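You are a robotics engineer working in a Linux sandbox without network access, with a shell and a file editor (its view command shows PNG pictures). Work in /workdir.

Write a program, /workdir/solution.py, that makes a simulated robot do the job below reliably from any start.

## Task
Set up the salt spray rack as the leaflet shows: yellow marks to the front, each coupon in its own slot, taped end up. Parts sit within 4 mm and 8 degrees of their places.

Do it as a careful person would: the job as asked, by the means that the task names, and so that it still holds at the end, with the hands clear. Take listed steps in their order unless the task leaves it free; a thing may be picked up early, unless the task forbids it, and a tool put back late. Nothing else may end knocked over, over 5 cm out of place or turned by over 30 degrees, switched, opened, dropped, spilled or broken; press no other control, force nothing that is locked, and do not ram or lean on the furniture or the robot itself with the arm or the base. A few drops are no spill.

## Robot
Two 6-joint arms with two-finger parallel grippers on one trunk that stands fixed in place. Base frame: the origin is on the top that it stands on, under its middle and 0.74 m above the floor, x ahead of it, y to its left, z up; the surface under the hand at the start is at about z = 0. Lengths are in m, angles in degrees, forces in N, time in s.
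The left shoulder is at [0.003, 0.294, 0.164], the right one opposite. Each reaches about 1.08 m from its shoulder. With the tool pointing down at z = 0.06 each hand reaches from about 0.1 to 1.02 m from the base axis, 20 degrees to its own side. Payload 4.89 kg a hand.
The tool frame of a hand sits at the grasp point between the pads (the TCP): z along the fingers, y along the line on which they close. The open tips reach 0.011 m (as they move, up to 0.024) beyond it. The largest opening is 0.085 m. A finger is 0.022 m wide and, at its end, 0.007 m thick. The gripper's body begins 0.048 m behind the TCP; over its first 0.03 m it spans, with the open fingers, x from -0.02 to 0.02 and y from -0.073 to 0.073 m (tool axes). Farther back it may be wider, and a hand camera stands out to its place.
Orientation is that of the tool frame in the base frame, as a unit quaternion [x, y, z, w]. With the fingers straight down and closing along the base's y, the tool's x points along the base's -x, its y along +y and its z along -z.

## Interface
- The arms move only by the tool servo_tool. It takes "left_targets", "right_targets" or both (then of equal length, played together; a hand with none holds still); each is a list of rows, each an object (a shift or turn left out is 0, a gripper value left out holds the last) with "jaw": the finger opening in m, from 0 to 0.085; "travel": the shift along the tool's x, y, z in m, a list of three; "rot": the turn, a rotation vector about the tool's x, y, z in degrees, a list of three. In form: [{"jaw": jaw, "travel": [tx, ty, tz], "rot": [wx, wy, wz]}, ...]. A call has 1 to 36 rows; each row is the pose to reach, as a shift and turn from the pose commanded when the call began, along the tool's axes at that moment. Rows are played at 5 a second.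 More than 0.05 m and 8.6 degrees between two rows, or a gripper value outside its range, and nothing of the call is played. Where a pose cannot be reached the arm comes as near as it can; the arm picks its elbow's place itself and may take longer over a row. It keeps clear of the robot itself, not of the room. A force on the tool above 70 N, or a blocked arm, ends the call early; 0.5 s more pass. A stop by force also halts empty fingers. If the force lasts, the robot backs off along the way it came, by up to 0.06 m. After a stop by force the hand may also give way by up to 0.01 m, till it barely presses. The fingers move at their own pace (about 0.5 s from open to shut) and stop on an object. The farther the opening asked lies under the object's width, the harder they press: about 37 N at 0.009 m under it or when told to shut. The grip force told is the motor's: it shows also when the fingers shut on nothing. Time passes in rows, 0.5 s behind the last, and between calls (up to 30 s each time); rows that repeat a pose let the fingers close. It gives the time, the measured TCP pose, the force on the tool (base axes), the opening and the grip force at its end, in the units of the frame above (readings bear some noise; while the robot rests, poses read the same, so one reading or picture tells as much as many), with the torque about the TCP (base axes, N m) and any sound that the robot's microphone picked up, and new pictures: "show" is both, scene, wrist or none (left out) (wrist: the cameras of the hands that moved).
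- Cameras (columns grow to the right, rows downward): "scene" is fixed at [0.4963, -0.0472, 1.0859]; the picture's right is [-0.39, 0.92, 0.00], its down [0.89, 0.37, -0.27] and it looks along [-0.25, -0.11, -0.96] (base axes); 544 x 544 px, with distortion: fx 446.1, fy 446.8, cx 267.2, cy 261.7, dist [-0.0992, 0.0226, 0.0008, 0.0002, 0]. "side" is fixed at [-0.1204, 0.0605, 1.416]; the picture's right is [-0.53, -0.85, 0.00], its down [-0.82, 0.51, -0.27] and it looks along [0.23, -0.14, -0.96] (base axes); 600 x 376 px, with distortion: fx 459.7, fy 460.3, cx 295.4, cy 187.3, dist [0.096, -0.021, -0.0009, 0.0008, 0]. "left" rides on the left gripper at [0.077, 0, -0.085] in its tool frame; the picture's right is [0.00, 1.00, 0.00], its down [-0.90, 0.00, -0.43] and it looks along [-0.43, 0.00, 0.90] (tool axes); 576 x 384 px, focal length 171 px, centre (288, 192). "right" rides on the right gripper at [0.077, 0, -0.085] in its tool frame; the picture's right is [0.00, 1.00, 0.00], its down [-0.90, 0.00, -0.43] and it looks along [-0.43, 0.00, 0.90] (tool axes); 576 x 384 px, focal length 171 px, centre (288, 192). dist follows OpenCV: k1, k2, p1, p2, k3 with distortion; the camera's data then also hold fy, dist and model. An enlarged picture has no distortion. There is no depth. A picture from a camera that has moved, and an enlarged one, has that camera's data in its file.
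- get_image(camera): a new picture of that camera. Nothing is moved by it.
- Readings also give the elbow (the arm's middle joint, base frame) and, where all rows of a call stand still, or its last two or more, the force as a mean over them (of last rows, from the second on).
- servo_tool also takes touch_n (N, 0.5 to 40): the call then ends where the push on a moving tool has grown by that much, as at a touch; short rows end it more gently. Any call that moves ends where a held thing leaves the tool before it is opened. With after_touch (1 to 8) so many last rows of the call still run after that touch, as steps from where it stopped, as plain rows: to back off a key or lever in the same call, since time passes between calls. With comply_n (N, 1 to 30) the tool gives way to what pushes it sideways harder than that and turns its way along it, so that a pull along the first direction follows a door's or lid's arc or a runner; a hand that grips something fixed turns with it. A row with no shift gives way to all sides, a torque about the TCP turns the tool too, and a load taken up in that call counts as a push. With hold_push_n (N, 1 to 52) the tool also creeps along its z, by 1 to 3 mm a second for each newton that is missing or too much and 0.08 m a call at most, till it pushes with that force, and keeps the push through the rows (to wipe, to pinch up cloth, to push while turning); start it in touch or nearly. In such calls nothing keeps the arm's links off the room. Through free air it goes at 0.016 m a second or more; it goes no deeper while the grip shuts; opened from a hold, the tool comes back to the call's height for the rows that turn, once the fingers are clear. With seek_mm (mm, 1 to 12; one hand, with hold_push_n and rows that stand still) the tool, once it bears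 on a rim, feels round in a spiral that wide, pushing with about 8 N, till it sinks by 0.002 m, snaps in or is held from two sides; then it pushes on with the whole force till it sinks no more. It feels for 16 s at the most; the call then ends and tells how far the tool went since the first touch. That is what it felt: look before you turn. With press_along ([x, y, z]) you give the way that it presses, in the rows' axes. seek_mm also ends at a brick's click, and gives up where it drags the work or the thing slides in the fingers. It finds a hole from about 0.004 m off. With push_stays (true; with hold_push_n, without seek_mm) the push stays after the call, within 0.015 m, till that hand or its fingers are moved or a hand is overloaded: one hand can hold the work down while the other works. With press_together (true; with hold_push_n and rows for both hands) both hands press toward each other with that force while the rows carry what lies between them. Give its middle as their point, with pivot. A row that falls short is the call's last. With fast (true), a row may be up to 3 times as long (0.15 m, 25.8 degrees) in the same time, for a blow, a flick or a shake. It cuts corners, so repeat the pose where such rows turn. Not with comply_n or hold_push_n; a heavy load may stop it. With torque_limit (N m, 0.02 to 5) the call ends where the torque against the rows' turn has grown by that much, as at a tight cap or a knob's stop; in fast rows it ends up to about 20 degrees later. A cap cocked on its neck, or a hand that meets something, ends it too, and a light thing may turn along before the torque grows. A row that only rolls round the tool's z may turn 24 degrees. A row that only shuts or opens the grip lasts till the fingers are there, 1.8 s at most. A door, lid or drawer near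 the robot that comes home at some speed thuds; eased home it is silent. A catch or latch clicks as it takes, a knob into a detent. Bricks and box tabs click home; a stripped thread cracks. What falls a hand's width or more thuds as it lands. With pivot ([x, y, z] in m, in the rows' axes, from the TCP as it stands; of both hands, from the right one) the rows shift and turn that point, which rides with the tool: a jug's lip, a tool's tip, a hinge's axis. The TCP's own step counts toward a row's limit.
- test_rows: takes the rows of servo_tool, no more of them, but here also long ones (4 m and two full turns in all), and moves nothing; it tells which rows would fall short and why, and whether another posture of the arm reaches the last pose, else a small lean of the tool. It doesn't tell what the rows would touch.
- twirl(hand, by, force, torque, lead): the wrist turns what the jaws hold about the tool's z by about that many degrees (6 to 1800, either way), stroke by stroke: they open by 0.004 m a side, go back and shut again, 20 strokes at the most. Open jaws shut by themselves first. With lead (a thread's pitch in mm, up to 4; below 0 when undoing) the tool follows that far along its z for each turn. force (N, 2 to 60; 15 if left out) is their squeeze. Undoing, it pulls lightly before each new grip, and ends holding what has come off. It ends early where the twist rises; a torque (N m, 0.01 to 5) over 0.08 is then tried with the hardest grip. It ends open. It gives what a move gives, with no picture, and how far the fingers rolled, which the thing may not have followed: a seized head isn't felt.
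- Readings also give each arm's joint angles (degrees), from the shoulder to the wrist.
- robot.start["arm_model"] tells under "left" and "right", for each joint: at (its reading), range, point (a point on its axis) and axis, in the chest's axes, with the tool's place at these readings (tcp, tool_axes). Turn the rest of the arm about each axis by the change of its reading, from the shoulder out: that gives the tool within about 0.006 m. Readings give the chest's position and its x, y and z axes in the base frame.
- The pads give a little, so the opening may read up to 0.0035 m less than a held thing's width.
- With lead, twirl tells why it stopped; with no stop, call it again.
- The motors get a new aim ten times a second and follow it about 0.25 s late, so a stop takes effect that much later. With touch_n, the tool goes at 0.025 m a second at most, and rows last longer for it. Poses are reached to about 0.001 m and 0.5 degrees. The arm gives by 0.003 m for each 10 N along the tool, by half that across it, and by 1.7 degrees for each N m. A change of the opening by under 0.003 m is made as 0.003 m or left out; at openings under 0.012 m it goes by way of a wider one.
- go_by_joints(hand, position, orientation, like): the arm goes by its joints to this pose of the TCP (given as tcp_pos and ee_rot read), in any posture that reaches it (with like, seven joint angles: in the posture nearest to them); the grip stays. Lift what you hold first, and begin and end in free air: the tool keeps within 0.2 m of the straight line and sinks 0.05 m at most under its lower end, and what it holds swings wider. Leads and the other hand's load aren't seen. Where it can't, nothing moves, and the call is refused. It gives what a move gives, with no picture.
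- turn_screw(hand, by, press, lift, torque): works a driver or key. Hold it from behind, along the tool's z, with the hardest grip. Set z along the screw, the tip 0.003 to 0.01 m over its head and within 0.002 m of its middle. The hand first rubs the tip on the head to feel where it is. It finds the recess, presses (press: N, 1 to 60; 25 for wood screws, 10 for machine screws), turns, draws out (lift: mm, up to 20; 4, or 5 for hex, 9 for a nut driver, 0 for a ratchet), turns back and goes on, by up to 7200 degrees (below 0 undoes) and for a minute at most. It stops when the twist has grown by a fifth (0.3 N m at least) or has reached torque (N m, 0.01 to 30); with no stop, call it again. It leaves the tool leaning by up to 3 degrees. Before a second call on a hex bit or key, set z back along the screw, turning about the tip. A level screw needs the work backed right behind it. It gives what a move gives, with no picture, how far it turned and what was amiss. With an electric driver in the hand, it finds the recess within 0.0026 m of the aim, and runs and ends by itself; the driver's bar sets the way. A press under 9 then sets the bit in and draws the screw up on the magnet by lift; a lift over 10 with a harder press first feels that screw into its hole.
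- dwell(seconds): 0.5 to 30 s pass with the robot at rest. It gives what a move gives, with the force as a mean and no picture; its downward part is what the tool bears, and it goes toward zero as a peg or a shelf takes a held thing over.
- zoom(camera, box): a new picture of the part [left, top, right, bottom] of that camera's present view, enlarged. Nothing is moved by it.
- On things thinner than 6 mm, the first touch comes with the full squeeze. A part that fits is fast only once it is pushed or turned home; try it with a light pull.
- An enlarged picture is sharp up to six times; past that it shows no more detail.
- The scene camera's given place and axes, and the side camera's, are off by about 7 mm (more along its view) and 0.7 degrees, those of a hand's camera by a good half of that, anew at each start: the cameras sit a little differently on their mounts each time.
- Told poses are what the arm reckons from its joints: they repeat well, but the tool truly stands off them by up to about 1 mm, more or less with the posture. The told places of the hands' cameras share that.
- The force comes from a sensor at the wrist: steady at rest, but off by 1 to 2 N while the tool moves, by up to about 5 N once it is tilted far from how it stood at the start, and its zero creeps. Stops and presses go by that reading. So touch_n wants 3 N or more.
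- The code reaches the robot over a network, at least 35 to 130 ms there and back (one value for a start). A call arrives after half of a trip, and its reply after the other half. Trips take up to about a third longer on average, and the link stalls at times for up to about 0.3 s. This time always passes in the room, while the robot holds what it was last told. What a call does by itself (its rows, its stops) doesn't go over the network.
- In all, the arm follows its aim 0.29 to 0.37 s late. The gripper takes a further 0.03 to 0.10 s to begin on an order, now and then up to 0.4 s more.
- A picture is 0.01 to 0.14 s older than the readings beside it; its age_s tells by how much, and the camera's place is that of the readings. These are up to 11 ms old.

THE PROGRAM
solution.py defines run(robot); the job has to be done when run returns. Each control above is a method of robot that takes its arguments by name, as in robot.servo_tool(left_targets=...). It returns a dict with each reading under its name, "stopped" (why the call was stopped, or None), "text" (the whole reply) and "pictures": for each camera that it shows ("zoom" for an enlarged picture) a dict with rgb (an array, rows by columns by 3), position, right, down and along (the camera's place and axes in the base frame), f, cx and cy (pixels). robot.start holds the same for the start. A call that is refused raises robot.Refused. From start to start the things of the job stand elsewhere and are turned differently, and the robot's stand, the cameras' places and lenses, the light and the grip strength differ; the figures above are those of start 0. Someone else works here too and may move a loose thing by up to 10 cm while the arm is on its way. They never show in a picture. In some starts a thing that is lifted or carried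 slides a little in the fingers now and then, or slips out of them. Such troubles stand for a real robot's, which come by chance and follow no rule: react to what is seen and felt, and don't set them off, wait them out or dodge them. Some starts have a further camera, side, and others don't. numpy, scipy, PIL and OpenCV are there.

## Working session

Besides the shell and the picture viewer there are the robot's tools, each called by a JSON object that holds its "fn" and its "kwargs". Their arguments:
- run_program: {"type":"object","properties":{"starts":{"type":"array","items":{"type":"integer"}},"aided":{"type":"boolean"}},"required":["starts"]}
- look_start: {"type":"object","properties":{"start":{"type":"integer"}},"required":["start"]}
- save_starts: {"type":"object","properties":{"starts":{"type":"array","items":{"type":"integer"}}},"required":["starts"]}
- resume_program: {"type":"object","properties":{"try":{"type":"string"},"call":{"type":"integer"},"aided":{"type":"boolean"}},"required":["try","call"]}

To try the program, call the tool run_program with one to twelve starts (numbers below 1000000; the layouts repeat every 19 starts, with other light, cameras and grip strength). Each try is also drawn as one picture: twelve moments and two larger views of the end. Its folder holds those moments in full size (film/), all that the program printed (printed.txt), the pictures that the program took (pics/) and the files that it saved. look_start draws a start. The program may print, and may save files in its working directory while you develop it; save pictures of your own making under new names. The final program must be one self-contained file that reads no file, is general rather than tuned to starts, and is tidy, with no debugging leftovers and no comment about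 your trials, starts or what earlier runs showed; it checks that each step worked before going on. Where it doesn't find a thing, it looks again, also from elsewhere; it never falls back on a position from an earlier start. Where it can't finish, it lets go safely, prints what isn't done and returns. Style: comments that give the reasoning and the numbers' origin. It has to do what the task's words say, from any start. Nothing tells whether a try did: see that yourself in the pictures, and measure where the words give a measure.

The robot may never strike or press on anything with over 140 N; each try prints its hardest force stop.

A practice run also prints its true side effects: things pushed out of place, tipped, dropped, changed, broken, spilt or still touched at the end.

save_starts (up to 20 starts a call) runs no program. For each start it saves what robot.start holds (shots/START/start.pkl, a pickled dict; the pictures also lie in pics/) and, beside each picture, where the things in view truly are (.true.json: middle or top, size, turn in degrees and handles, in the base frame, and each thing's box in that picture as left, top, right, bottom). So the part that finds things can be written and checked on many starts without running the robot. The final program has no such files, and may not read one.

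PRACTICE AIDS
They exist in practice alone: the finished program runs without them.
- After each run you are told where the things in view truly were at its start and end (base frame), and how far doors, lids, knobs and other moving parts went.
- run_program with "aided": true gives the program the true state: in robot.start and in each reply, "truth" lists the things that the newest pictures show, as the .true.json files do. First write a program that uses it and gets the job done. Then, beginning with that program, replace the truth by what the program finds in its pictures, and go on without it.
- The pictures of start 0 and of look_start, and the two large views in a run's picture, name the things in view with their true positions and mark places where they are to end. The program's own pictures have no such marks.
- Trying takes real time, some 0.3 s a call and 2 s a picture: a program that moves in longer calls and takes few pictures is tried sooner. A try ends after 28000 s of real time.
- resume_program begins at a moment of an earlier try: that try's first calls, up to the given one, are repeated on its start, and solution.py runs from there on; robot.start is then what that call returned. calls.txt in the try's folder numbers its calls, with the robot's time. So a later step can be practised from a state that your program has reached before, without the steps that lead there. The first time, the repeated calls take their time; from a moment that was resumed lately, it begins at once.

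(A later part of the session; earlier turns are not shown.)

```bash
cd /workdir; cat src/75_body.py src/80_planner.py
```

```text
# ------------------------------------------------------------------ getting about and looking
# An empty hand travels 20 mm above whatever stands loose (79 mm at most), so that it does
# not matter if something has been moved there. Until the leaflet is found it stays above that.
OVER_LOOSE, OVER_LEAFLET = 0.1, 0.29
# A load is carried low and slowly (m a row), so that it does not get far if it slips out.
TRAVEL_STEP, CARRY_STEP = 0.045, 0.022
BEFORE_MAST = 106  # the first joint turns up to here before the mast is in the arm's way
# Postures with the hand high up, in which an arm can wait; at HOME it is over its own side.
PARKS = np.array([(q1, q2, q3, q2 + q3, 90, 0) for q1 in range(-150, BEFORE_MAST, 15)
                  for q2, q3 in ((0, 50), (0, 25), (-20, 70), (-40, 90), (-20, 95), (15, 40))], float)
HOME = np.array([0.0, -20, 70, 50, 90, 0])


class Grip:
    """What a hand holds. T is the tool's pose in the thing's frame, as in a Grasp; `plain` is whether it was well seen."""

    def __init__(self, hand, thing, width, T):
        self.hand, self.thing, self.width, self.T, self.plain = hand, thing, width, T, True


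def at_large(hand, Q):
    """Which postures have the hand neither behind the mast nor over the other shoulder, where it gets hemmed in."""
    X = skeleton(hand, Q)[0][:, :3, 3] * MIRROR[hand]
    return ((Q[:, 0] < BEFORE_MAST) & ((X[:, 0] > 0.03) | (X[:, 1] < -0.1))
            & (norm(X[:, :2] - ARM_FOOT[:2] * (1, -1)) > 0.22))


def patch(X, reach):
    """Points on a square of the table about X, at the height of things that lie on it."""
    return np.array([(X[0] + a, X[1] + b, 0.03) for a in (-reach, 0, reach) for b in (-reach, 0, reach)])


class Body(Arms):
    """The robot in its scene: it looks at things and finds its way round them."""

    def __init__(self, robot):
        super().__init__(robot)
        self.scene, self.grip = Scene(), None
        self.cameras = {hand: Camera(robot.start["pictures"][hand]) for hand in HANDS}
        self.busy = HANDS[0]  # the hand that travelled last
        self.trail = []  # the hands that were driven, each with the corners of its way, last first
        self.may_swing = False  # not before it has been seen what stands near the shoulders

    def call(self, name, **arguments):
        reply = super().call(name, **arguments)
        if self.grip:
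            self.grip.thing.T = self.tool(self.grip.hand) @ inv(self.grip.T)
            if "left the tool" in (reply.get("stopped") or ""):
                name = self.grip.thing.name
                self.lose()
                raise Trouble(f"the {name} has slipped out")
        return reply

    def lose(self):
        """Opens the hand and takes its part to be somewhere on the table below."""
        grip, self.grip = self.grip, None
        grip.thing.T = shift(z=-apply(grip.thing.T, grip.thing.look.corners)[:, 2].min()) @ grip.thing.T
        self.set_jaw(grip.hand, grip.width + PLAY)

    def holds(self, hand):
        return self.grip is not None and self.grip.hand == hand

    def arm(self, hand, skin=0.0):
        return arm_solids(hand, self.joints(hand), hand_spheres(self.jaw(hand)), skin)

    def floor(self, hand):
        return 0 if self.holds(hand) else OVER_LOOSE if self.scene.leaflet.known else OVER_LEAFLET

    def space(self, hand, alone=False):
        """The room that an arm has now; `alone` leaves the other arm out."""
        thing = load = None
        if self.holds(hand):
            thing = self.grip.thing
            load = np.column_stack([apply(inv(self.grip.T), thing.kind.spheres[:, :3]), thing.kind.spheres[:, 3]])
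        solids, q = self.scene.obstacles(thing), self.joints(hand)
        return Space(hand, self.jaw(hand), solids, self.scene.table,
                     swing(hand, q, solids) if self.may_swing else (q[0] - 0.5, q[0] + 0.5),
                     None if alone else self.joints(other(hand)), load)

    def swings(self, move=None):
        """How far each arm can swing now, or once a move has been made."""
        postures, solids = {hand: self.joints(hand) for hand in HANDS}, self.scene.obstacles(move and move.thing)
        if move:
            postures[move.hand] = solve_arm(move.hand, move.put)[0]
            solids += [s.moved(move.place.rest()) for s in move.thing.kind.solids]
        return {hand: swing(hand, postures[hand], solids) for hand in HANDS}

    def drive(self, hand, q, detours=True):
        """Moves an arm into a posture; tells whether there was a way. It halts at each corner, not to cut it."""
        came = [corner for arm, corners in self.trail[:-9:-1] if arm == hand for corner in corners]
        legs = self.space(hand).route(self.joints(hand), q, self.floor(hand), detours, came)
        step = CARRY_STEP if self.holds(hand) else TRAVEL_STEP
        if legs:
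            self.trail.append((hand, [leg[0] for leg in legs[::-1]]))
        try:
            for leg in legs or []:
                self.follow(hand, skeleton(hand, stretch(leg, 0.004))[0], step, rest=2 * (leg is legs[-1]))
        except Short:
            return False
        return bool(legs)

    def parks(self, hand, poses):
        """Postures, best first, in which the other arm is high up and lets this one into the poses.

        It has to do so for the first two; for later ones it can still be moved."""
        idle, now = other(hand), self.joints(other(hand))
        goals = solve_arm(hand, poses)
        goals = goals[~np.isnan(goals[:, 0])]
        Q = np.vstack([goals, stretch([self.joints(hand), *goals], 0.08)])

        def room(q):
            return Space(hand, self.jaw(hand), [], self.scene.table, neighbour=q).gaps(Q)[:, 2]

        wanted = np.minimum(room(None), 0.03) - 0.005
        if np.all(room(now) >= wanted) and self.tool(idle)[2, 3] > 0.33:
            return [now]
        space = self.space(idle, alone=True)
        parks = np.unique(space.swung(PARKS + [0, 0, 0, 0, 0, now[5]]), axis=0)
        parks = [(room(q), q) for q in parks[space.roomy(parks, OVER_LEAFLET)]]
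        parks.sort(key=lambda park: (max(np.max(wanted - park[0]), 0), norm((park[1] - now) * SWEEP)))
        return [q for rooms, q in parks if np.all((rooms > np.minimum(wanted, -0.004))[:min(len(goals), 2)])][:6]

    def park(self, hand, postures):
        return any(np.array_equal(q, self.joints(hand)) or self.drive(hand, q, detours)
                   for detours, count in ((False, 6), (True, 2)) for q in postures[:count])

    def travel(self, hand, T, then=()):
        """Takes a hand to the pose T, with room for the poses that come `then`; tells whether it got there."""
        q = solve_arm(hand, T)[0]
        if np.isnan(q).any():
            return False
        if self.holds(other(hand)):  # that arm is to stay as it is
            return self.drive(hand, q)
        self.busy = hand
        parks = self.parks(hand, [T, *then])
        if not parks:
            return False
        if self.park(other(hand), parks) and self.drive(hand, q):
            return True
        self.draw_back(hand)
        return self.park(other(hand), self.parks(hand, [T, *then])) and self.drive(hand, q)

    def draw_back(self, first):
        """Takes both arms HOME. Where they bar each other, they go back the way that they came."""
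        def home(hand):
            return self.drive(hand, self.space(hand).swung(HOME + [0, 0, 0, 0, 0, self.joints(hand)[5]]))

        for hand, corners in self.trail[:-5:-1]:
            first_home = home(first)
            if home(other(first)) and (first_home or home(first)):
                break
            self.drive(hand, corners[-1])

    def look(self, hand, points=None, margin=0.015):
        """A view through the hand's camera, enlarged to the points if any are given."""
        camera, tool = self.cameras[hand], self.tool(hand)
        part = camera.part(None if points is None else apply(inv(tool @ MOUNT), points), margin)
        picture = self.call("zoom", camera=hand, box=part)["pictures"]["zoom"]
        if tool[2, 3] > OVER_LEAFLET:
            camera.balance(picture)
        robot = (arm_solids(hand, self.joints(hand), [], 0.01)[:-1] + MAST
                 + self.arm(other(hand), 0.008)
                 + [Solid(tool @ shift(*s[:3]), (0, 0, 0), s[3], True) for s in hand_spheres(self.jaw(hand))[:-3]])
        return View(picture, camera, tool, robot)

    def around(self, points, distance, count, hands=HANDS, slopes=(45, 58, 72), subject=None, margin=0.015):
        """Up to `count` views of the points from `distance` away, from sides that are open and differ.

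        The sides are drawn anew each time, so that a second look shows something new."""
        rng, X = self.scene.rng, (points.min(0) + points.max(0)) / 2
        a, e = (np.radians(v).ravel() for v in np.meshgrid(np.arange(0, 360, 30) + rng.uniform(0, 30), slopes))
        sights = np.column_stack([np.cos(a) * np.cos(e), np.sin(a) * np.cos(e), -np.sin(e)])
        laden = self.arm(self.grip.hand) if self.grip else []
        near = [s for s in self.scene.hiding(subject) + FIXED + laden if s.distance(X) < distance]
        hidden = np.array([np.any([s.blocks(X - distance * d, points) for s in near] + [[False] * len(points)], 0).mean()
                           for d in sights])
        if subject and subject.kind in COUPONS:
            hidden += 0.6 * (1 - np.abs(sights @ subject.T[:3, 1])) ** 2
        # The points are put 15 degrees above the picture's middle, clear of the fingers.
        tools = np.array([frame(X - distance * d, d, np.cross(d, UP)) @ turn("z", roll) @ turn("x", -15) @ inv(MOUNT)
                          for d in sights for roll in (0, 90, 180, 270)])
        sights, cost = np.repeat(sights, 4, 0), np.repeat(5 * hidden, 4) + 1 + tools[:, 2, 2]
        Q, costs = {hand: solve_arm(hand, tools) for hand in hands}, {}
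        for hand in hands:
            space = self.space(hand, alone=True)
            space.solids += grown(laden, GUARD_OTHER + 0.025)  # that arm has still to move a little
            costs[hand] = np.where(space.roomy(Q[hand], self.floor(hand)) & at_large(hand, Q[hand]), cost, np.inf)
        views = []
        for _ in range(count + 2):
            total = {h: costs[h] + np.nan_to_num(norm((Q[h] - self.joints(h)) * SWEEP)) + (h != self.busy) for h in hands}
            hand = min(hands, key=lambda h: total[h].min())
            i = total[hand].argmin()
            if len(views) == count or np.isinf(total[hand][i]):
                break
            if self.jaw(hand) < 0.05:
                self.set_jaw(hand, 0.06)
            if self.travel(hand, tools[i]):
                views.append(self.look(hand, points, margin))
            costs[hand][i] = np.inf
            for h in hands:
                costs[h] += 3 * np.exp(-(angle(sights, sights[i]) / (0.7 * (90 - np.mean(slopes)) + 12)) ** 2)
        return views

    def sweep(self, times=2, views=()):
        """Adds views from high up until each spot of the table has been seen so many times, or cannot be."""
        near, far, right, left = self.scene.table
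        X = np.stack(np.meshgrid(np.arange(near + 0.02, far, 0.05), np.arange(right + 0.02, left, 0.05), 0.03), -1).reshape(-1, 3)
        views, things, offers = list(views), self.scene.leaflet.solids() if self.scene.leaflet.known else [], []

        def worth(eye, seen):  # beyond half a metre things get too small
            return seen * np.minimum(0.5 / norm(X - eye), 1) ** 2

        for hand in HANDS:
            space = self.space(hand, alone=True)
            Q = space.draw(self.scene.rng, 1500)
            Q = Q[(np.abs(skeleton(hand, Q)[0][:, 2, 3] - 0.37) < 0.12) & at_large(hand, Q)]
            fixed = things + MAST + arm_solids(other(hand), self.joints(other(hand)), [], 0.01)[:3]
            for q in Q[space.roomy(Q, self.floor(hand))][:120]:
                tool = skeleton(hand, q)[0][0]
                eye, (x, y, z) = (tool @ MOUNT)[:3, 3], apply(inv(tool @ MOUNT), X).T
                seen = (np.abs(x) < z) & (y > -z) & (y < 0.15 * z)  # the part of the picture above the fingers
                for s in fixed + arm_solids(hand, q, [], 0.01)[:5]:
                    seen[seen] = ~s.blocks(eye, X[seen])
                offers.append((hand, q, tool, eye, worth(eye, seen)))
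        need = times - sum(worth(view.T[:3, 3], view.sees(X, things)) for view in views) + np.zeros(len(X))
        for _ in range(16):
            gains = [np.minimum(need.clip(0), offer[4]).sum() for offer in offers]
            if max(gains, default=0) < 6:
                break
            hand, _, tool, eye, shown = offers.pop(np.argmax([gain / (2 + norm((q - self.joints(h)) * SWEEP) + (h != self.busy))
                                                              for gain, (h, q, *_) in zip(gains, offers)]))
            if self.travel(hand, tool):
                views.append(self.look(hand, X[shown > 0], 0.03))
                need -= worth(eye, views[-1].sees(X, things))
                offers = [offer for offer in offers if norm(offer[3] - eye) > 0.06]
        return views


# ------------------------------------------------------------------ choosing how to move a part
LIFT = 0.04  # parts and fingers are drawn out this far; the deepest seat is 27 mm
# Things must not be brushed. The guard only holds the hand back, which at worst leaves less of the pads on the part.
LEAST_ROOM = (0.0012, -0.008)
# How the hand may be turned for a push: each way round, and upright or leaning to any side.
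PUSHING = np.array([turn("z", side) @ turn("y", lean) @ turn("z", roll - side) @ DOWN for roll in range(0, 360, 90)
                    for lean in (0, 25, 50) for side in (range(0, 360, 45) if lean else (0,))])
Move = namedtuple("Move", "cost thing hand grasp pick put place")


def way_out(T):
    """A part that stands is drawn out along its own axis, any other straight up."""
    return T[:3, 2] if T[2, 2] > 0.85 else UP


def glide(way):
    """Shifts along a straight way, set closest where it begins."""
    return np.array([pose(share * way) for share in (0, 0.2, 0.5, 1)])


class Place:
    """A part is let in `depth` deep to the pose T, and comes to rest at `settled`.

    Both are in the frame of `holder`: a thing, the part in another place, or None for the robot's."""

    def __init__(self, kind, holder, T, depth=0.0, settled=None):
        self.kind, self.holder, self.depth, self.part = kind, holder, depth, None
        self.T, self.settled = T, T if settled is None else settled

    def under(self):
        return self.holder.part if isinstance(self.holder, Place) else self.holder

    def ready(self):
        return self.holder is None or (self.under() is not None and self.under().known)

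    def filled(self):
        return self.part is not None and self.part.known

    def goal(self):
        return self.T if self.holder is None else self.under().T @ self.T

    def rest(self):
        return self.goal() @ inv(self.T) @ self.settled

    def holder_pose(self):
        """A part that holds another has under a millimetre of play in its own place."""
        return self.holder.rest() if isinstance(self.holder, Place) else self.holder.T


class Planner:
    """Chooses hand and grasp for a part in the scene as it is now; `failed` counts tries that went wrong."""

    def __init__(self, body, thing, failed, swings=None):
        self.body, self.scene, self.thing, self.failed = body, body.scene, thing, failed
        self.solids, self.swings, self.memory = self.scene.obstacles(thing), swings or body.swings(), {}

    def rate(self, hand, tools, *legs):
        """What the lean of these tool poses and the lack of room on their paths cost; infinite where they cannot be.

        A leg is a path for each pose, the jaw opening on it and the solids to keep off."""
        ok, room = tools[:, 2, 2] < -0.25, np.full((len(tools), 2), FAR)  # the hand leans by 75 degrees at most
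        for paths, jaw, solids in legs:
            if ok.any():
                space = Space(hand, jaw, solids, self.scene.table, self.swings[hand])
                room[ok] = np.minimum(room[ok], space.room(paths[ok]))
                ok &= np.all(room > LEAST_ROOM, 1)
        return (np.where(ok, 2 * (1 + tools[:, 2, 2]), np.inf) + np.interp(room[:, 0], (0, 0.004, 0.012), (4, 0.7, 0))
                + np.interp(room[:, 1], (-0.008, 0, 0.008), (8, 0.7, 0)))

    def ways(self, hand, grasp, T):
        """The tool poses for a grasp of the part at T, one for each turn that leaves the part the same,
        with their postures and their costs."""
        key = hand, grasp, T.tobytes()
        if key not in self.memory:
            tools = T @ self.thing.kind.alike @ grasp.T
            cost = self.rate(hand, tools, (tools[:, None] @ glide(-LIFT * UP), grasp.width + PLAY, self.solids),
                             (glide(LIFT * way_out(T)) @ tools[:, None], grasp.width, self.solids))
            ok = np.isfinite(cost)
            self.memory[key] = tools[ok], solve_arm(hand, tools[ok]), cost[ok]
        return self.memory[key]

    def grasps(self, T):
        """The grasps for the part at T, cheapest first. Only what lies within 14 degrees of flat can be skimmed."""
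        return sorted((g for g in self.thing.kind.grasps if not g.skim or abs(T[2, 1]) > 0.97), key=lambda g: g.cost)

    def vacant(self, place):
        """Whether the part's way into a place is free of other parts."""
        G = place.goal()
        P, r = carried(glide(LIFT * way_out(G)) @ G, self.thing.kind.spheres)
        return clearance(self.scene.obstacles(self.thing, place.under(), *self.scene.things[:4]), P, r).min() > -0.001

    def move(self, T, place):
        """The cheapest way to take the part from the pose T to a place, or None."""
        best = None
        for grasp in self.grasps(T) if self.vacant(place) else ():
            if best and grasp.cost + 0.5 >= best.cost:
                break
            for hand in HANDS:
                picks, q1, cost1 = self.ways(hand, grasp, T)
                if not len(picks):
                    continue
                puts, q2, cost2 = self.ways(hand, grasp, place.goal())
                if not len(puts):
                    continue
                cost = grasp.cost + 2 * self.failed[self.thing, hand, grasp] + 0.5 * self.failed[self.thing, hand]
                cost = cost + cost1 + 0.2 * norm((q1 - self.body.joints(hand)) * SWEEP)
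                cost = cost[:, None] + cost2 + 0.5 * norm((q1[:, None] - q2) * SWEEP)
                i, j = np.unravel_index(cost.argmin(), cost.shape)
                if not best or cost[i, j] < best.cost:
                    best = Move(cost[i, j], self.thing, hand, grasp, picks[i], puts[j], place)
        return best

    def stops(self):
        """Places where the part can be put down and taken anew: holders of the stand, free spots of the table."""
        scene, kind, X = self.scene, self.thing.kind, self.thing.middle()
        if kind in COUPONS and scene.stand.known:
            for T in sorted(scene.vacant_holders(), key=lambda T: norm(T[:3, 3] - X)):
                yield Place(kind, scene.stand, inv(scene.stand.T) @ T, HOLDER_DEPTH)
        near, far, right, left = scene.table
        P = np.stack(np.meshgrid(np.arange(near + 0.12, far - 0.1, 0.02), np.arange(right + 0.1, left - 0.1, 0.02), 0.02), -1)
        P = P.reshape(-1, 3)
        room = np.min([s.distance(P) for s in self.solids + grown(FIXED, 0.05)], 0)
        merit = np.where(room > kind.look.size + 0.015, np.minimum(room, 0.13) - 0.1 * norm(P - X), -np.inf)
        for _ in range(4):
            spot = P[merit.argmax()]
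            if np.isinf(merit.max()):
                return
            merit[norm(P - spot) < 0.15] = -np.inf
            for T in kind.rests:
                centred = shift(*-apply(T, kind.look.centre)[:2]) @ T
                for yaw in (0,) if kind.round and T[2, 2] > 0.9 else range(0, 360, 45):
                    yield Place(kind, None, flat(*spot[:2], yaw) @ centred)

    def direct(self, T, places):
        return cheapest(self.move(T, place) for place in places)

    def detour(self, places, later=None):
        """The move to a stop from which this planner, or a `later` one, gets the part on to one of the places."""
        found = []
        for stop in self.stops():
            first = self.move(self.thing.T, stop)
            onward = first and (later or self).direct(stop.goal(), places)
            if onward:
                found.append(first._replace(cost=first.cost + onward.cost))
            if len(found) == 6:
                break
        return cheapest(found)

    def ease(self, T):
        """What the cheapest grasp of the part at T costs."""
        least = np.inf
        for grasp in self.grasps(T):
            if grasp.cost < least:
                least = min(least, *(grasp.cost + self.ways(hand, grasp, T)[2].min(initial=np.inf) for hand in HANDS))
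        return least

    def push(self, heading, far):
        """The move of shut fingertips that pushes the part so far along the table, or None."""
        thing, (near, back, right, left) = self.thing, self.scene.table
        P = apply(thing.T, thing.look.rim)
        F = flat(*thing.middle()[:2], yaw_of(thing.T) + heading, P[:, 2].min())
        path = P + np.linspace(0, far, 10)[:, None, None] * F[:3, 0]
        room = clearance(self.solids + FIXED, path, 0)
        on_table = np.all((path[-1, :, :2] > (near, right)) & (path[-1, :, :2] < (back, left)))
        if not on_table or room.min() < np.clip(room[0] - 0.001, -0.002, 0.003):
            return None
        # The tips, 22 by 14 mm, come down 18 mm behind the part, and low enough not to tip it.
        x, y, z = apply(inv(F), P).T
        start = F @ shift(x[np.abs(y) < 0.02].min() - 0.018, 0, np.clip(0.4 * z.max(), 0.002, 0.008))
        tools = np.array([start @ shift(z=np.abs(R[2, :2]) @ (0.011, 0.007)) @ R @ shift(z=-tip_reach(0)) for R in PUSHING])
        along, goal = glide((far + 0.008) * F[:3, 0]) @ tools[:, None], pose(far * F[:3, 0]) @ thing.T
        legs = ((tools[:, None] @ glide(-LIFT * UP), 0, self.solids + thing.solids()), (along, 0, self.solids),
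                (along[:, -1:] @ glide(-LIFT * UP), 0, self.solids))
        costs = {hand: self.rate(hand, tools, *legs) for hand in HANDS}
        return cheapest(Move(cost, thing, hand, None, tools[i], along[i, -1], Place(thing.kind, None, goal))
                        for hand in HANDS for i, cost in enumerate(costs[hand]) if np.isfinite(cost))

    def shove(self):
        """A short push to where the part is much easier to grasp, or None.

        Pushed askew it may spin, and chance has a say so that a push that did not help is not repeated."""
        offers, now = [], self.ease(self.thing.T)
        for heading in range(0, 360, 30):
            for far in (0.03, 0.06, 0.09):
                move = self.push(heading, far)
                then = self.ease(move.place.T) if move else np.inf
                if then < now - 3:
                    offers.append(move._replace(cost=move.cost + then + (heading % 90 > 0) + self.scene.rng.uniform()))
        return cheapest(offers)


def cheapest(moves):
    return min(filter(None, moves), key=lambda move: move.cost, default=None)
```

```bash
cd /workdir; cat src/10_geom.py src/20_kin.py src/30_solids.py src/35_looks.py; cut -c1-200 src/33_paints.py; cat vd.py
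```

```text
from collections import Counter, namedtuple
from contextlib import suppress
from copy import copy
from functools import cached_property

import cv2
import numpy as np
from scipy.optimize import linear_sum_assignment
from scipy.spatial.transform import Rotation

# ------------------------------------------------------------------ poses
# A pose is a 4 x 4 matrix; lengths are in m, angles in degrees.


def pose(p=(0, 0, 0), R=None):
    T = np.eye(4)
    T[:3, 3] = p
    if R is not None:
        T[:3, :3] = R
    return T


def shift(x=0.0, y=0.0, z=0.0):
    return pose((x, y, z))


def turn(axis, angle):
    return pose(R=Rotation.from_euler(axis, angle, degrees=True).as_matrix())


def flat(x, y, yaw, z=0.0):
    """The pose of something that stands upright."""
    return shift(x, y, z) @ turn("z", yaw)


def small(v):
    """The pose for a shift v[:3] and a rotation vector v[3:] (radians)."""
    return pose(v[:3], cv2.Rodrigues(np.asarray(v[3:6], float))[0])


def inv(T):
    return pose(-T[:3, :3].T @ T[:3, 3], T[:3, :3].T)


def apply(T, P):
    return np.asarray(P, float) @ T[:3, :3].T + T[:3, 3]


def rotvec(T):
    return Rotation.from_matrix(T[:3, :3]).as_rotvec(degrees=True)


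def yaw_of(T):
    return np.degrees(np.arctan2(T[1, 0], T[0, 0]))


def norm(v):
    return np.linalg.norm(v, axis=-1)


def unit(v):
    v = np.asarray(v, float)
    return v / np.maximum(norm(v), 1e-12)[..., None]


def angle(a, b):
    return np.degrees(np.arccos(np.clip(unit(a) @ unit(b), -1, 1)))


def gap(A, B):
    """How far apart two poses are: (m, degrees)."""
    return norm(A[:3, 3] - B[:3, 3]), norm(rotvec(inv(A) @ B))


def between(A, B, t):
    R = Rotation.from_rotvec(t * rotvec(inv(A) @ B), degrees=True).as_matrix()
    return pose(A[:3, 3] + t * (B[:3, 3] - A[:3, 3]), A[:3, :3] @ R)


def frame(p, z, x):
    """The pose at p with this z axis and the x axis as near to x as can be."""
    z = unit(z)
    x = unit(np.asarray(x, float) - z * (z @ np.asarray(x, float)))
    return pose(p, np.column_stack([x, np.cross(z, x), z]))


DOWN = turn("y", 180)  # the tool's fingers straight down


# ------------------------------------------------------------------ the arms
# Link lengths are those of robot.start["arm_model"] with its joints turned to
# zero. The left arm is the mirror image of the right one. q holds the six
# moving joints (the third of the seven readings is always 0).
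HANDS = ("left", "right")
MIRROR = {"left": np.array([1.0, -1.0, 1.0]), "right": np.ones(3)}
ARM_FOOT = np.array([0.06, -0.42, 0.164])
UPPER, FORE, ASIDE, WRIST, TOOL = 0.425, 0.392, 0.134, 0.100, 0.242
# The joints' ranges less a few degrees; the fifth also keeps off its two
# singular postures (0 and 180) and the elbow off the stretched one.
Q_LOW = np.array([-160.0, -90.0, 14.0, -60.0, 15.0, -171.0])
Q_HIGH = np.array([160.0, 105.0, 161.0, 265.0, 165.0, 171.0])
UP = np.array([0.0, 0.0, 1.0])


def other(hand):
    return "left" if hand == "right" else "right"


def skeleton(hand, Q):
    """For rows of joint angles: the tool poses and the links' axes as capsules."""
    q1, q2, q3, q4, q5, q6 = np.radians(np.atleast_2d(Q)).T[:, :, None]
    u = np.cos(q1) * [1, 0, 0] + np.sin(q1) * [0, 1, 0]
    a = np.cross(UP, u)
    elbow = ARM_FOOT + UPPER * (np.sin(q2) * u + np.cos(q2) * UP)
    wrist = elbow + FORE * (np.sin(q2 + q3) * u + np.cos(q2 + q3) * UP)
    pitch = q2 + q3 - q4
    link = np.cos(pitch) * u - np.sin(pitch) * UP
    z = np.cos(q5) * a + np.sin(q5) * np.cross(a, link)
    x = -np.cos(q6) * link - np.sin(q6) * np.cross(z, link)
    hub = wrist + ASIDE * a + WRIST * link
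    ends = np.stack([
        ARM_FOOT - 0.10 * UP + 0 * a, ARM_FOOT + 0.02 * UP + 0 * a,  # foot
        ARM_FOOT + 0 * a, ARM_FOOT + 0.155 * a,                      # shoulder
        ARM_FOOT + 0.138 * a, elbow + 0.138 * a,                     # upper arm
        elbow + 0.155 * a, elbow + 0.02 * a,                         # elbow
        elbow + 0.007 * a, wrist + 0.007 * a,                        # forearm
        wrist - 0.02 * a, wrist + ASIDE * a,                         # wrist 1
        wrist + ASIDE * a - 0.03 * link, hub,                        # wrist 2
        hub - 0.03 * z, hub + 0.10 * z], 1)                          # wrist 3
    m = MIRROR[hand]
    T = np.zeros((len(u), 4, 4))
    T[:, :3, 0], T[:, :3, 2], T[:, :3, 3], T[:, 3, 3] = x * m, z * m, (hub + TOOL * z) * m, 1
    T[:, :3, 1] = np.cross(T[:, :3, 2], T[:, :3, 0])
    return T, (ends * m).reshape(len(u), -1, 2, 3)


LINK_RADII = np.array([0.070, 0.064, 0.054, 0.062, 0.043, 0.044, 0.044, 0.042])


def solve_arm(hand, T):
    """Joint angles (elbow up, as at the start) for tool poses; NaN where there are none."""
    T = np.reshape(T, (-1, 4, 4))
    m = MIRROR[hand]
    x, z = T[:, :3, 0] * m, T[:, :3, 2] * m
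    hub = T[:, :3, 3] * m - TOOL * z - ARM_FOOT
    with np.errstate(invalid="ignore", divide="ignore"):
        q1 = np.arctan2(hub[:, 1], hub[:, 0]) - np.arcsin(ASIDE / np.hypot(hub[:, 0], hub[:, 1]))
        u = np.stack([np.cos(q1), np.sin(q1), 0 * q1], 1)
        a = np.cross(UP, u)
        q5 = np.arccos(np.clip(np.sum(z * a, 1), -1, 1))
        link = unit(np.cross(z, a))
        pitch = np.arctan2(-link[:, 2], np.sum(link * u, 1))
        wrist = hub - WRIST * link
        r, h = np.sum(wrist * u, 1), wrist[:, 2]
        q3 = np.arccos((r * r + h * h - UPPER ** 2 - FORE ** 2) / (2 * UPPER * FORE))
        q2 = np.arctan2(r, h) - np.arctan2(FORE * np.sin(q3), UPPER + FORE * np.cos(q3))
        q6 = np.arctan2(-np.sum(x * np.cross(z, link), 1), -np.sum(x * link, 1))
    Q = np.degrees(np.stack([np.arctan2(u[:, 1], u[:, 0]), q2, q3, q2 + q3 - pitch, q5, q6], 1))
    Q[~np.all((Q >= Q_LOW) & (Q <= Q_HIGH), 1)] = np.nan
    return Q


# ------------------------------------------------------------------ solids
class Solid:
    """A box or an upright cylinder about the pose T, grown all round by `skin`."""

    def __init__(self, T, half, skin=0.0, round_=False):
        self.T, self.half, self.skin, self.round = T, np.asarray(half, float), skin, round_
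        self.reach = np.abs(T[:3, :3]) @ self.half + skin

    def moved(self, T, skin=0.0):
        return Solid(T @ self.T, self.half, self.skin + skin, self.round)

    def distance(self, P):
        d = np.abs((P - self.T[:3, 3]) @ self.T[:3, :3])
        if self.round:
            d = np.stack([np.hypot(d[..., 0], d[..., 1]), d[..., 2]], -1) - self.half[1:]
        else:
            d = d - self.half
        return norm(np.maximum(d, 0)) + np.minimum(d.max(-1), 0) - self.skin

    def blocks(self, eye, P):
        """Which of the sight lines from `eye` to the points P pass through the solid."""
        a = (eye - self.T[:3, 3]) @ self.T[:3, :3]
        d = (P - eye) @ self.T[:3, :3] + 1e-12
        h = self.half + self.skin
        t = (np.stack([-h, h])[:, None] - a) / d
        near, far = t.min(0), t.max(0)
        if self.round:
            A, B = np.sum(d[:, :2] ** 2, 1), d[:, :2] @ a[:2]
            root = B * B - A * (a[:2] @ a[:2] - h[0] ** 2)
            s = np.sqrt(np.maximum(root, 0))
            near[:, 0], far[:, 0] = (-B - s) / A, np.where(root > 0, (-B + s) / A, -1)
        return np.maximum(near.max(1), 0) < np.minimum(far.min(1), 1)


def box(x0, x1, y0, y1, z0, z1, skin=0.0):
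    return Solid(shift((x0 + x1) / 2, (y0 + y1) / 2, (z0 + z1) / 2),
                 ((x1 - x0) / 2, (y1 - y0) / 2, (z1 - z0) / 2), skin)


def drum(r, z0, z1, x=0.0, y=0.0):
    return Solid(shift(x, y, (z0 + z1) / 2), (r, r, (z1 - z0) / 2), round_=True)


def rod(a, b, r):
    a, b = np.asarray(a, float), np.asarray(b, float)
    T = frame((a + b) / 2, b - a + 1e-9, (0.6, 0.7, 0.123))
    return Solid(T, (0, 0, norm(b - a) / 2), r, round_=True)


def grown(solids, skin):
    return [s.moved(np.eye(4), skin) for s in solids]


FAR = 0.05  # clearances are not told apart beyond this


def clearance(solids, P, r):
    """The least gap between the solids and spheres (P: n x m x 3, radii r), for each of the n."""
    r = np.broadcast_to(r, P.shape[:2])
    least = np.full(P.shape[:2], FAR)
    low, high = (P - r[..., None]).min(0) - FAR, (P + r[..., None]).max(0) + FAR
    for s in solids:
        m = np.all((s.T[:3, 3] + s.reach > low) & (s.T[:3, 3] - s.reach < high), 1)
        if m.any():
            least[:, m] = np.minimum(least[:, m], s.distance(P[:, m]) - r[:, m])
    return least.min(1)


# ------------------------------------------------------------------ the robot's body
# The camera mast between the arms (foot, plate, pole, head), measured in pictures.
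MAST = [drum(0.048, 0, 0.08), box(-0.118, 0.078, -0.028, 0.028, 0.07, 0.112),
        rod((-0.005, 0, 0.10), (-0.155, 0, 0.75), 0.024), box(-0.19, -0.05, -0.10, 0.10, 0.75, 0.97)]
FEET = {hand: [drum(*size, *(ARM_FOOT * MIRROR[hand])[:2]) for size in ((0.078, 0, 0.05), (0.07, 0.05, 0.23))]
        for hand in HANDS}
FIXED = MAST + FEET["left"] + FEET["right"]
OPEN = 0.085


def tip_reach(jaw):
    """How far the tips stand beyond the TCP: they swing on links 57.5 mm long."""
    return np.sqrt(0.0575 ** 2 - (0.037 - (OPEN - jaw) / 2) ** 2) - 0.033


def hand_spheres(jaw):
    """The gripper as spheres (x, y, z, r in the tool frame); the first PADS are the fingers."""
    w, t = jaw / 2, tip_reach(jaw)
    knuckle = np.array([w + 0.024, t - 0.052])
    corner = np.array([np.interp(jaw, [0, 0.032, OPEN], v)
                       for v in ([0.052, 0.058, 0.062], [-0.062, -0.070, -0.084])])
    side = [(x, w + 0.0036, t - 0.0036, 0.0036) for x in (-0.0078, 0, 0.0078)]
    side += [(x, w + 0.0068, t - z, 0.0068) for x in (-0.005, 0.005)
             for z in (0.012, 0.019, 0.026, 0.033)]
    pads = [(x, s * y, z, r) for s in (-1, 1) for x, y, z, r in side]
    side = [(x, w + y, t - z, 0.008) for x in (-0.0065, 0.0065)
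            for y, z in ((0.008, 0.043), (0.016, 0.051), (0.024, 0.051))]
    side += [(0, *(knuckle + k * (corner - knuckle)), 0.015) for k in (0.3, 0.65, 1)]
    side += [(x, 0.013 + k * (w - 0.006), -0.078 + k * (t + 0.032), 0.008)
             for x in (-0.012, 0.012) for k in (0.5, 0.75)]
    side += [(0, 0.015, -0.068, 0.022), (0, 0.028, -0.088, 0.022),   # palm
             (-0.041, 0.008, -0.094, 0.019), (-0.041, 0.008, -0.110, 0.019)]  # box at its back
    rest = [(x, s * y, z, r) for s in (-1, 1) for x, y, z, r in side]
    rest += [(0, 0, -0.128, 0.044), (0.052, 0, -0.114, 0.012), (0.081, 0, -0.098, 0.024)]  # camera
    return np.array(pads + rest)


PADS = 22
# The links that move, as spheres strung along their capsules.
_STRUNG = [(i, t) for i, n in enumerate((0, 5, 12, 5, 14, 6, 5, 5)) for t in np.linspace(0, 1, n)]
LINK_OF, ALONG = np.array([i for i, _ in _STRUNG]), np.array([t for _, t in _STRUNG])
SHOULDER = LINK_OF + ALONG <= 2
# Felt with a held part, the ends of upper arm and forearm stand out this much more than they seem to.
BULGES = {(2, 0): 0.033, (2, 1): 0.036, (4, 0): 0.032, (4, 1): 0.016}
BULGE = np.array([BULGES.get(sphere, 0) for sphere in _STRUNG])


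def link_spheres(links):
    a, b = links[:, LINK_OF, 0], links[:, LINK_OF, 1]
    return a + ALONG[:, None] * (b - a), LINK_RADII[LINK_OF]


def carried(T, spheres):
    return spheres[:, :3] @ T[:, :3, :3].transpose(0, 2, 1) + T[:, None, :3, 3], spheres[:, 3]


def to_links(links, which, P, r):
    """The least gap between spheres and some links of the same arm, posture by posture."""
    least = np.full(len(P), FAR)
    for i in which:
        a, d = links[:, i, :1], links[:, i, 1:] - links[:, i, :1]
        t = np.clip(np.sum((P - a) * d, -1) / np.sum(d * d, -1), 0, 1)
        least = np.minimum(least, (norm(P - a - t[..., None] * d) - r).min(1) - LINK_RADII[i])
    return least


def arm_solids(hand, q, spheres, skin=0.0):
    """An arm with its gripper, as an obstacle for the other arm or for a camera."""
    T, links = skeleton(hand, q)
    solids = [rod(a, b, r + skin) for (a, b), r in zip(links[0], LINK_RADII)]
    return solids + [Solid(T[0] @ shift(*s[:3]), (0, 0, 0), s[3] + skin, True) for s in spheres]


# ------------------------------------------------------------------ how things look
class Block:
    """A painted convex piece of a thing: a box, or a cone about z with radii `foot` and `top`.

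    A block without height is a mark on the one under it."""

    def __init__(self, solid, paint, foot=None):
        self.solid, self.paint = solid, paint
        x, y, z = solid.half
        if solid.round:
            a = np.radians(np.arange(0, 360, 6))
            top = x * np.column_stack([np.cos(a), np.sin(a)])
            low = top * (1 if foot is None else foot / x)
            self.solid = Solid(solid.T, (low[0, 0], low[0, 0], z), round_=True)
        else:
            low = top = np.array([(x, y), (-x, y), (-x, -y), (x, -y)])
        self.low, self.top = (apply(solid.T, np.insert(c, 2, h, 1)) for c, h in ((low, -z), (top, z)))
        self.axis, self.mark = solid.T[:3, 2], z == 0

    def edges(self):
        """Each edge's ends, the normals of its two faces, and whether it only shows in outline."""
        low, top = self.low, self.top
        low2, top2 = np.roll(low, -1, 0), np.roll(top, -1, 0)
        up = np.tile(self.axis, (len(top), 1))
        if self.mark:
            return [(top, top2, up, 0 * up, False)]
        side = unit(np.cross(top2 - top, top - low))
        return [(top, top2, up, side, False), (low, low2, side, -up, False),
                (top, low, side, np.roll(side, 1, 0), self.solid.round)]

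    def triangles(self):
        low, top = self.low, self.top
        low2, top2 = np.roll(low, -1, 0), np.roll(top, -1, 0)
        faces = [(top, top2, 0 * top + top.mean(0)), (low2, low, 0 * low + low.mean(0)),
                 (low, low2, top2), (low, top2, top)]
        return np.hstack(faces[:1] if self.mark else faces)


class Look:
    """Points on a thing's edges, `spacing` apart, and points spread over its faces."""

    def __init__(self, spacing, *blocks):
        self.blocks = blocks
        self.corners = np.vstack([(b.low, b.top)[i] for b in blocks for i in (0, 1)])
        self.centre = (self.corners.min(0) + self.corners.max(0)) / 2
        self.size = norm(self.corners - self.centre).max()
        rng = np.random.default_rng(0)
        rims, spots = [], []
        for i, block in enumerate(blocks):
            for A, B, N1, N2, smooth in block.edges():
                for j, (a, b, n1, n2) in enumerate(zip(A, B, N1, N2)):
                    n = norm(b - a) / spacing
                    n = round(n) if n > 1 else int((j + 1) * n) - int(j * n)
                    rims += [(*(a + (k + 0.5) / n * (b - a)), *unit(b - a), *n1, *n2, smooth, i) for k in range(n)]
            a, b, c = block.triangles()
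            N = np.cross(b - a, c - a) / 2
            area = norm(N).sum()
            # Small blocks get more than their share of points: they tell the most.
            n = int(70 * np.sqrt(area) / self.size) + 1
            t = np.searchsorted(np.cumsum(norm(N)), (np.arange(n) + 0.5) / n * area)
            P = np.einsum("nk,knx->nx", rng.dirichlet((1, 1, 1), n), [a[t], b[t], c[t]])
            bare = np.all([o.solid.distance(P) > (0.0015 if o.mark else -0.0002)
                           for o in blocks if o is not block] + [np.ones(n, bool)], 0)
            spots += [(*p, *normal, i) for p, normal in zip(P[bare], unit(N[t][bare]))]
        rims, spots = np.array(rims), rng.permutation(spots)
        paints = np.array([PAINT_NAMES.index(b.paint) for b in blocks])
        self.rim, self.tangent, self.normal1, self.normal2 = np.split(rims[:, :12], 4, 1)
        self.smooth, self.rim_paint = rims[:, 12] > 0, paints[rims[:, 13].astype(int)]
        self.spot, self.spot_normal = spots[:, :3], spots[:, 3:6]
        self.spot_paint = paints[spots[:, 6].astype(int)]
        self.solids = [b.solid.moved(np.eye(4), -0.0001) for b in blocks if not b.mark]

    def outline(self, eye):
        """The edge points that face the eye, and which of them are creases between two faces in view."""
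        ray = eye - self.rim
        first, second = np.sum(self.normal1 * ray, 1) > 0, np.sum(self.normal2 * ray, 1) > 0
        crease = first & second
        i = np.flatnonzero((first | second) & ~(crease & self.smooth))
        # The edges run anticlockwise round their first face.
        outward = np.where(first[:, None], np.cross(self.tangent, self.normal1), np.cross(self.normal2, self.tangent))
        return i, outward[i], crease[i]


# ------------------------------------------------------------------ colours
# A colour is log(red / green), log(blue / green) and log(brightness) after white balance.
# Each paint is a few clusters (middle, spread) measured in pictures: its own colour,
# and that of faces which mirror the blue table or have their light from it.
PAINTS = {
    "table": [((-0.76, 0.34, 4.7), (0.11, 0.045, 0.3)), ((-0.53, 0.29, 4.95), (0.07, 0.035, 0.2))],
    "grey": [((-0.07, 0.03, 4.6), (0.045, 0.04, 0.35))],
    "white": [((-0.04, -0.02, 5.0), (0.045, 0.04, 0.25)), ((-0.2, 0.11, 4.6), (0.06, 0.05, 0.25))],
    "shade": [((-0.05, -0.03, 4.2), (0.045, 0.04, 0.45)), ((-0.18, 0.07, 4.1), (0.05, 0.04, 0.3))],
    "beige": [((0.03, -0.17, 4.5), (0.045, 0.05, 0.38))],
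    "tape": [((-0.01, -0.15, 4.9), (0.045, 0.045, 0.25)), ((-0.07, -0.08, 4.65), (0.05, 0.045, 0.2)),
             ((-0.17, -0.02, 4.3), (0.06, 0.05, 0.17)), ((-0.06, -0.14, 3.9), (0.045, 0.03, 0.2))],
    "yellow": [((0.12, -0.8, 4.75), (0.06, 0.2, 0.22)), ((-0.07, -0.6, 4.3), (0.06, 0.15, 0.2))],
    "orange": [((0.63, -0.83, 3.95), (0.1, 0.18, 0.36)), ((0.35, -0.3, 4.3), (0.09, 0.12, 0.3))],
    "cap": [((0.73, -0.18, 4.0), (0.14, 0.09, 0.36))],
    "clear": [((-0.42, 0.24, 4.83), (0.08, 0.045, 0.2)), ((-0.2, 0.11, 4.83), (0.08, 0.05, 0.25))],
    "red": [((0.7, -0.1, 3.95), (0.15, 0.12, 0.3))],
    "purple": [((0.16, 0.6, 4.1), (0.08, 0.13, 0.3))],
    "black": [((-0.27, 0.19, 3.6), (0.1, 0.07, 0.2)), ((-0.04, -0.04, 3.6), (0.06, 0.08, 0.2)),
              ((-0.65, 0.32, 3.4), (0.1, 0.06, 0.17))],
    "nickel": [((-0.3, 0.19, 4.5), (0.1, 0.06, 0.2)), ((-0.02, -0.07, 4.6), (0.05, 0.06, 0.25)),
               ((-0.62, 0.32, 4.45), (0.07, 0.03, 0.07))],
    "brass": [((0.21, -0.95, 4.15), (0.06, 0.2, 0.3)), ((-0.1, -0.54, 4.05), (0.09, 0.08, 0.22)),
              ((-0.42, -0.6, 4.1), (0.08, 0.06, 0.2))],
    "green": [((-0.66, -0.23, 3.95), (0.17, 0.09, 0.3))],
}
FINISHES = ("red", "purple", "black", "nickel", "brass", "green")
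PAINTS["finish"] = [cluster for paint in FINISHES for cluster in PAINTS[paint]]
PAINT_NAMES = list(PAINTS)


def colour(rgb):
    v = np.log(rgb + 10.0)
    return np.stack([v[..., 0] - v[..., 1], v[..., 2] - v[..., 1], v.mean(-1)], -1)


def likeness_table():
    """For each paint, how well each of 64^3 colours goes with it (1 to 0; a half at 3 spreads)."""
    c = colour(np.stack(np.meshgrid(*[np.arange(64) * 4 + 2.0] * 3, indexing="ij"), -1).reshape(-1, 3))
    off = [np.min([norm((c - mean) / spread) for mean, spread in paint], 0) for paint in PAINTS.values()]
    return (1 / (1 + (np.array(off) / 3) ** 6)).astype(np.float32)


LIKENESS = likeness_table()
# vision development helpers
from dev import *
import time,sys,os
for f in sorted(glob.glob('/workdir/src/*.py')): exec(compile(open(f).read(),f,'exec'))
KINDS={k.name:k for k in (LEAFLET,BASE,STAND,REST,COMB,FUNNEL,COLLECTOR,*COUPONS)};LOOKS={n:k.look for n,k in KINDS.items()};COLOURS=[k.name for k in COUPONS]
RUNS=['006_start%d'%i for i in (0,1,4,5,6,7,10,11,13,15,18,22)]+['005_start12','005_start3']
def kname(n):
    for k in COLOURS:
        if n.startswith(k+' '): return k
    return [k for k in ('stand','comb','collector','rest','funnel','base','leaflet') if k in n][0]
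def tpose(t):
    k=kname(t['name']);c=t['centre']
    if t['tilt']>2: return None
    return flat(c[0],c[1],t['yaw'],t['foot_top_z'][0])
def mkview(l,cams):
    h=l['hand'];sp=hand_spheres(l['w'])
    rob=[Solid(l['T']@shift(*s[:3]),(0,0,0),s[3],True) for s in sp[:-3]]+arm_solids(h,l['q'][h],[],.01)[:7]+arm_solids(other(h),l['q'][other(h)],hand_spheres(OPEN),.01)+MAST
    v=View(dict(l['pic'],rgb=rgb(l)),cams[h],l['T'],rob);v.l=l;return v
def draw(v,items,solids=(),gain=1.25):
    im=np.clip(v.rgb*gain,0,255).astype('u1').copy()
    for look,T in items:
        e=Edges(v,look,T,list(solids),.001)
        if len(e.X):
            ok=np.max(e.merit*np.exp(-.5*(e.offset/1.3)**2),1)/e.full
            for u,o in zip(v.project(e.X),ok): cv2.circle(im,tuple((u*16).round().astype(int)),14,(0,255,0) if o>.4 else (255,0,255),-1,cv2.LINE_AA,4)
    return im
def whitebal(L,cams):
    for h in HANDS:
        px=np.vstack([rgb(l)[::4,::4].reshape(-1,3) for l in L if l['hand']==h and l['tag'].startswith('survey')]).astype(float)
        c=colour(px);m=(c[:,0]<-.4)&(c[:,1]>.1)&(c[:,2]>4.1)
        cams[h].gain=TABLE_RGB/np.median(px[m],0)
class Th:
    def __init__(s,name,T): s.name=name;s.look=LOOKS[name];s.T=T
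    def solids(s): return [x.moved(s.T) for x in s.look.solids]
def err(c): return np.r_[c.error[:3,3]*1e3,rotvec(c.error)].round(2)
def world0(L):
    W=[]
    for l in L:
        if not l['tag'].startswith('survey'): break
        for t in l['truth']:
            T=tpose(t);k=kname(t['name'])
            if T is not None and not any(w.name==k and norm(w.T[:3,3]-T[:3,3])<.01 for w in W): W.append(Th(k,T))
    return W
def hider(W): return lambda t:[s for w in W if w is not t and norm(w.T[:2,3]-t.T[:2,3])<.3+w.look.size for s in w.solids()]
def calibrated(r):
    L=loadlog(r);c=pickle.load(open(f'runs/{r}/cal.pkl','rb'));cams={h:Camera() for h in HANDS}
    for h in HANDS: cams[h].error,cams[h].gain=c['cams'][h]
    return L,cams,c
```

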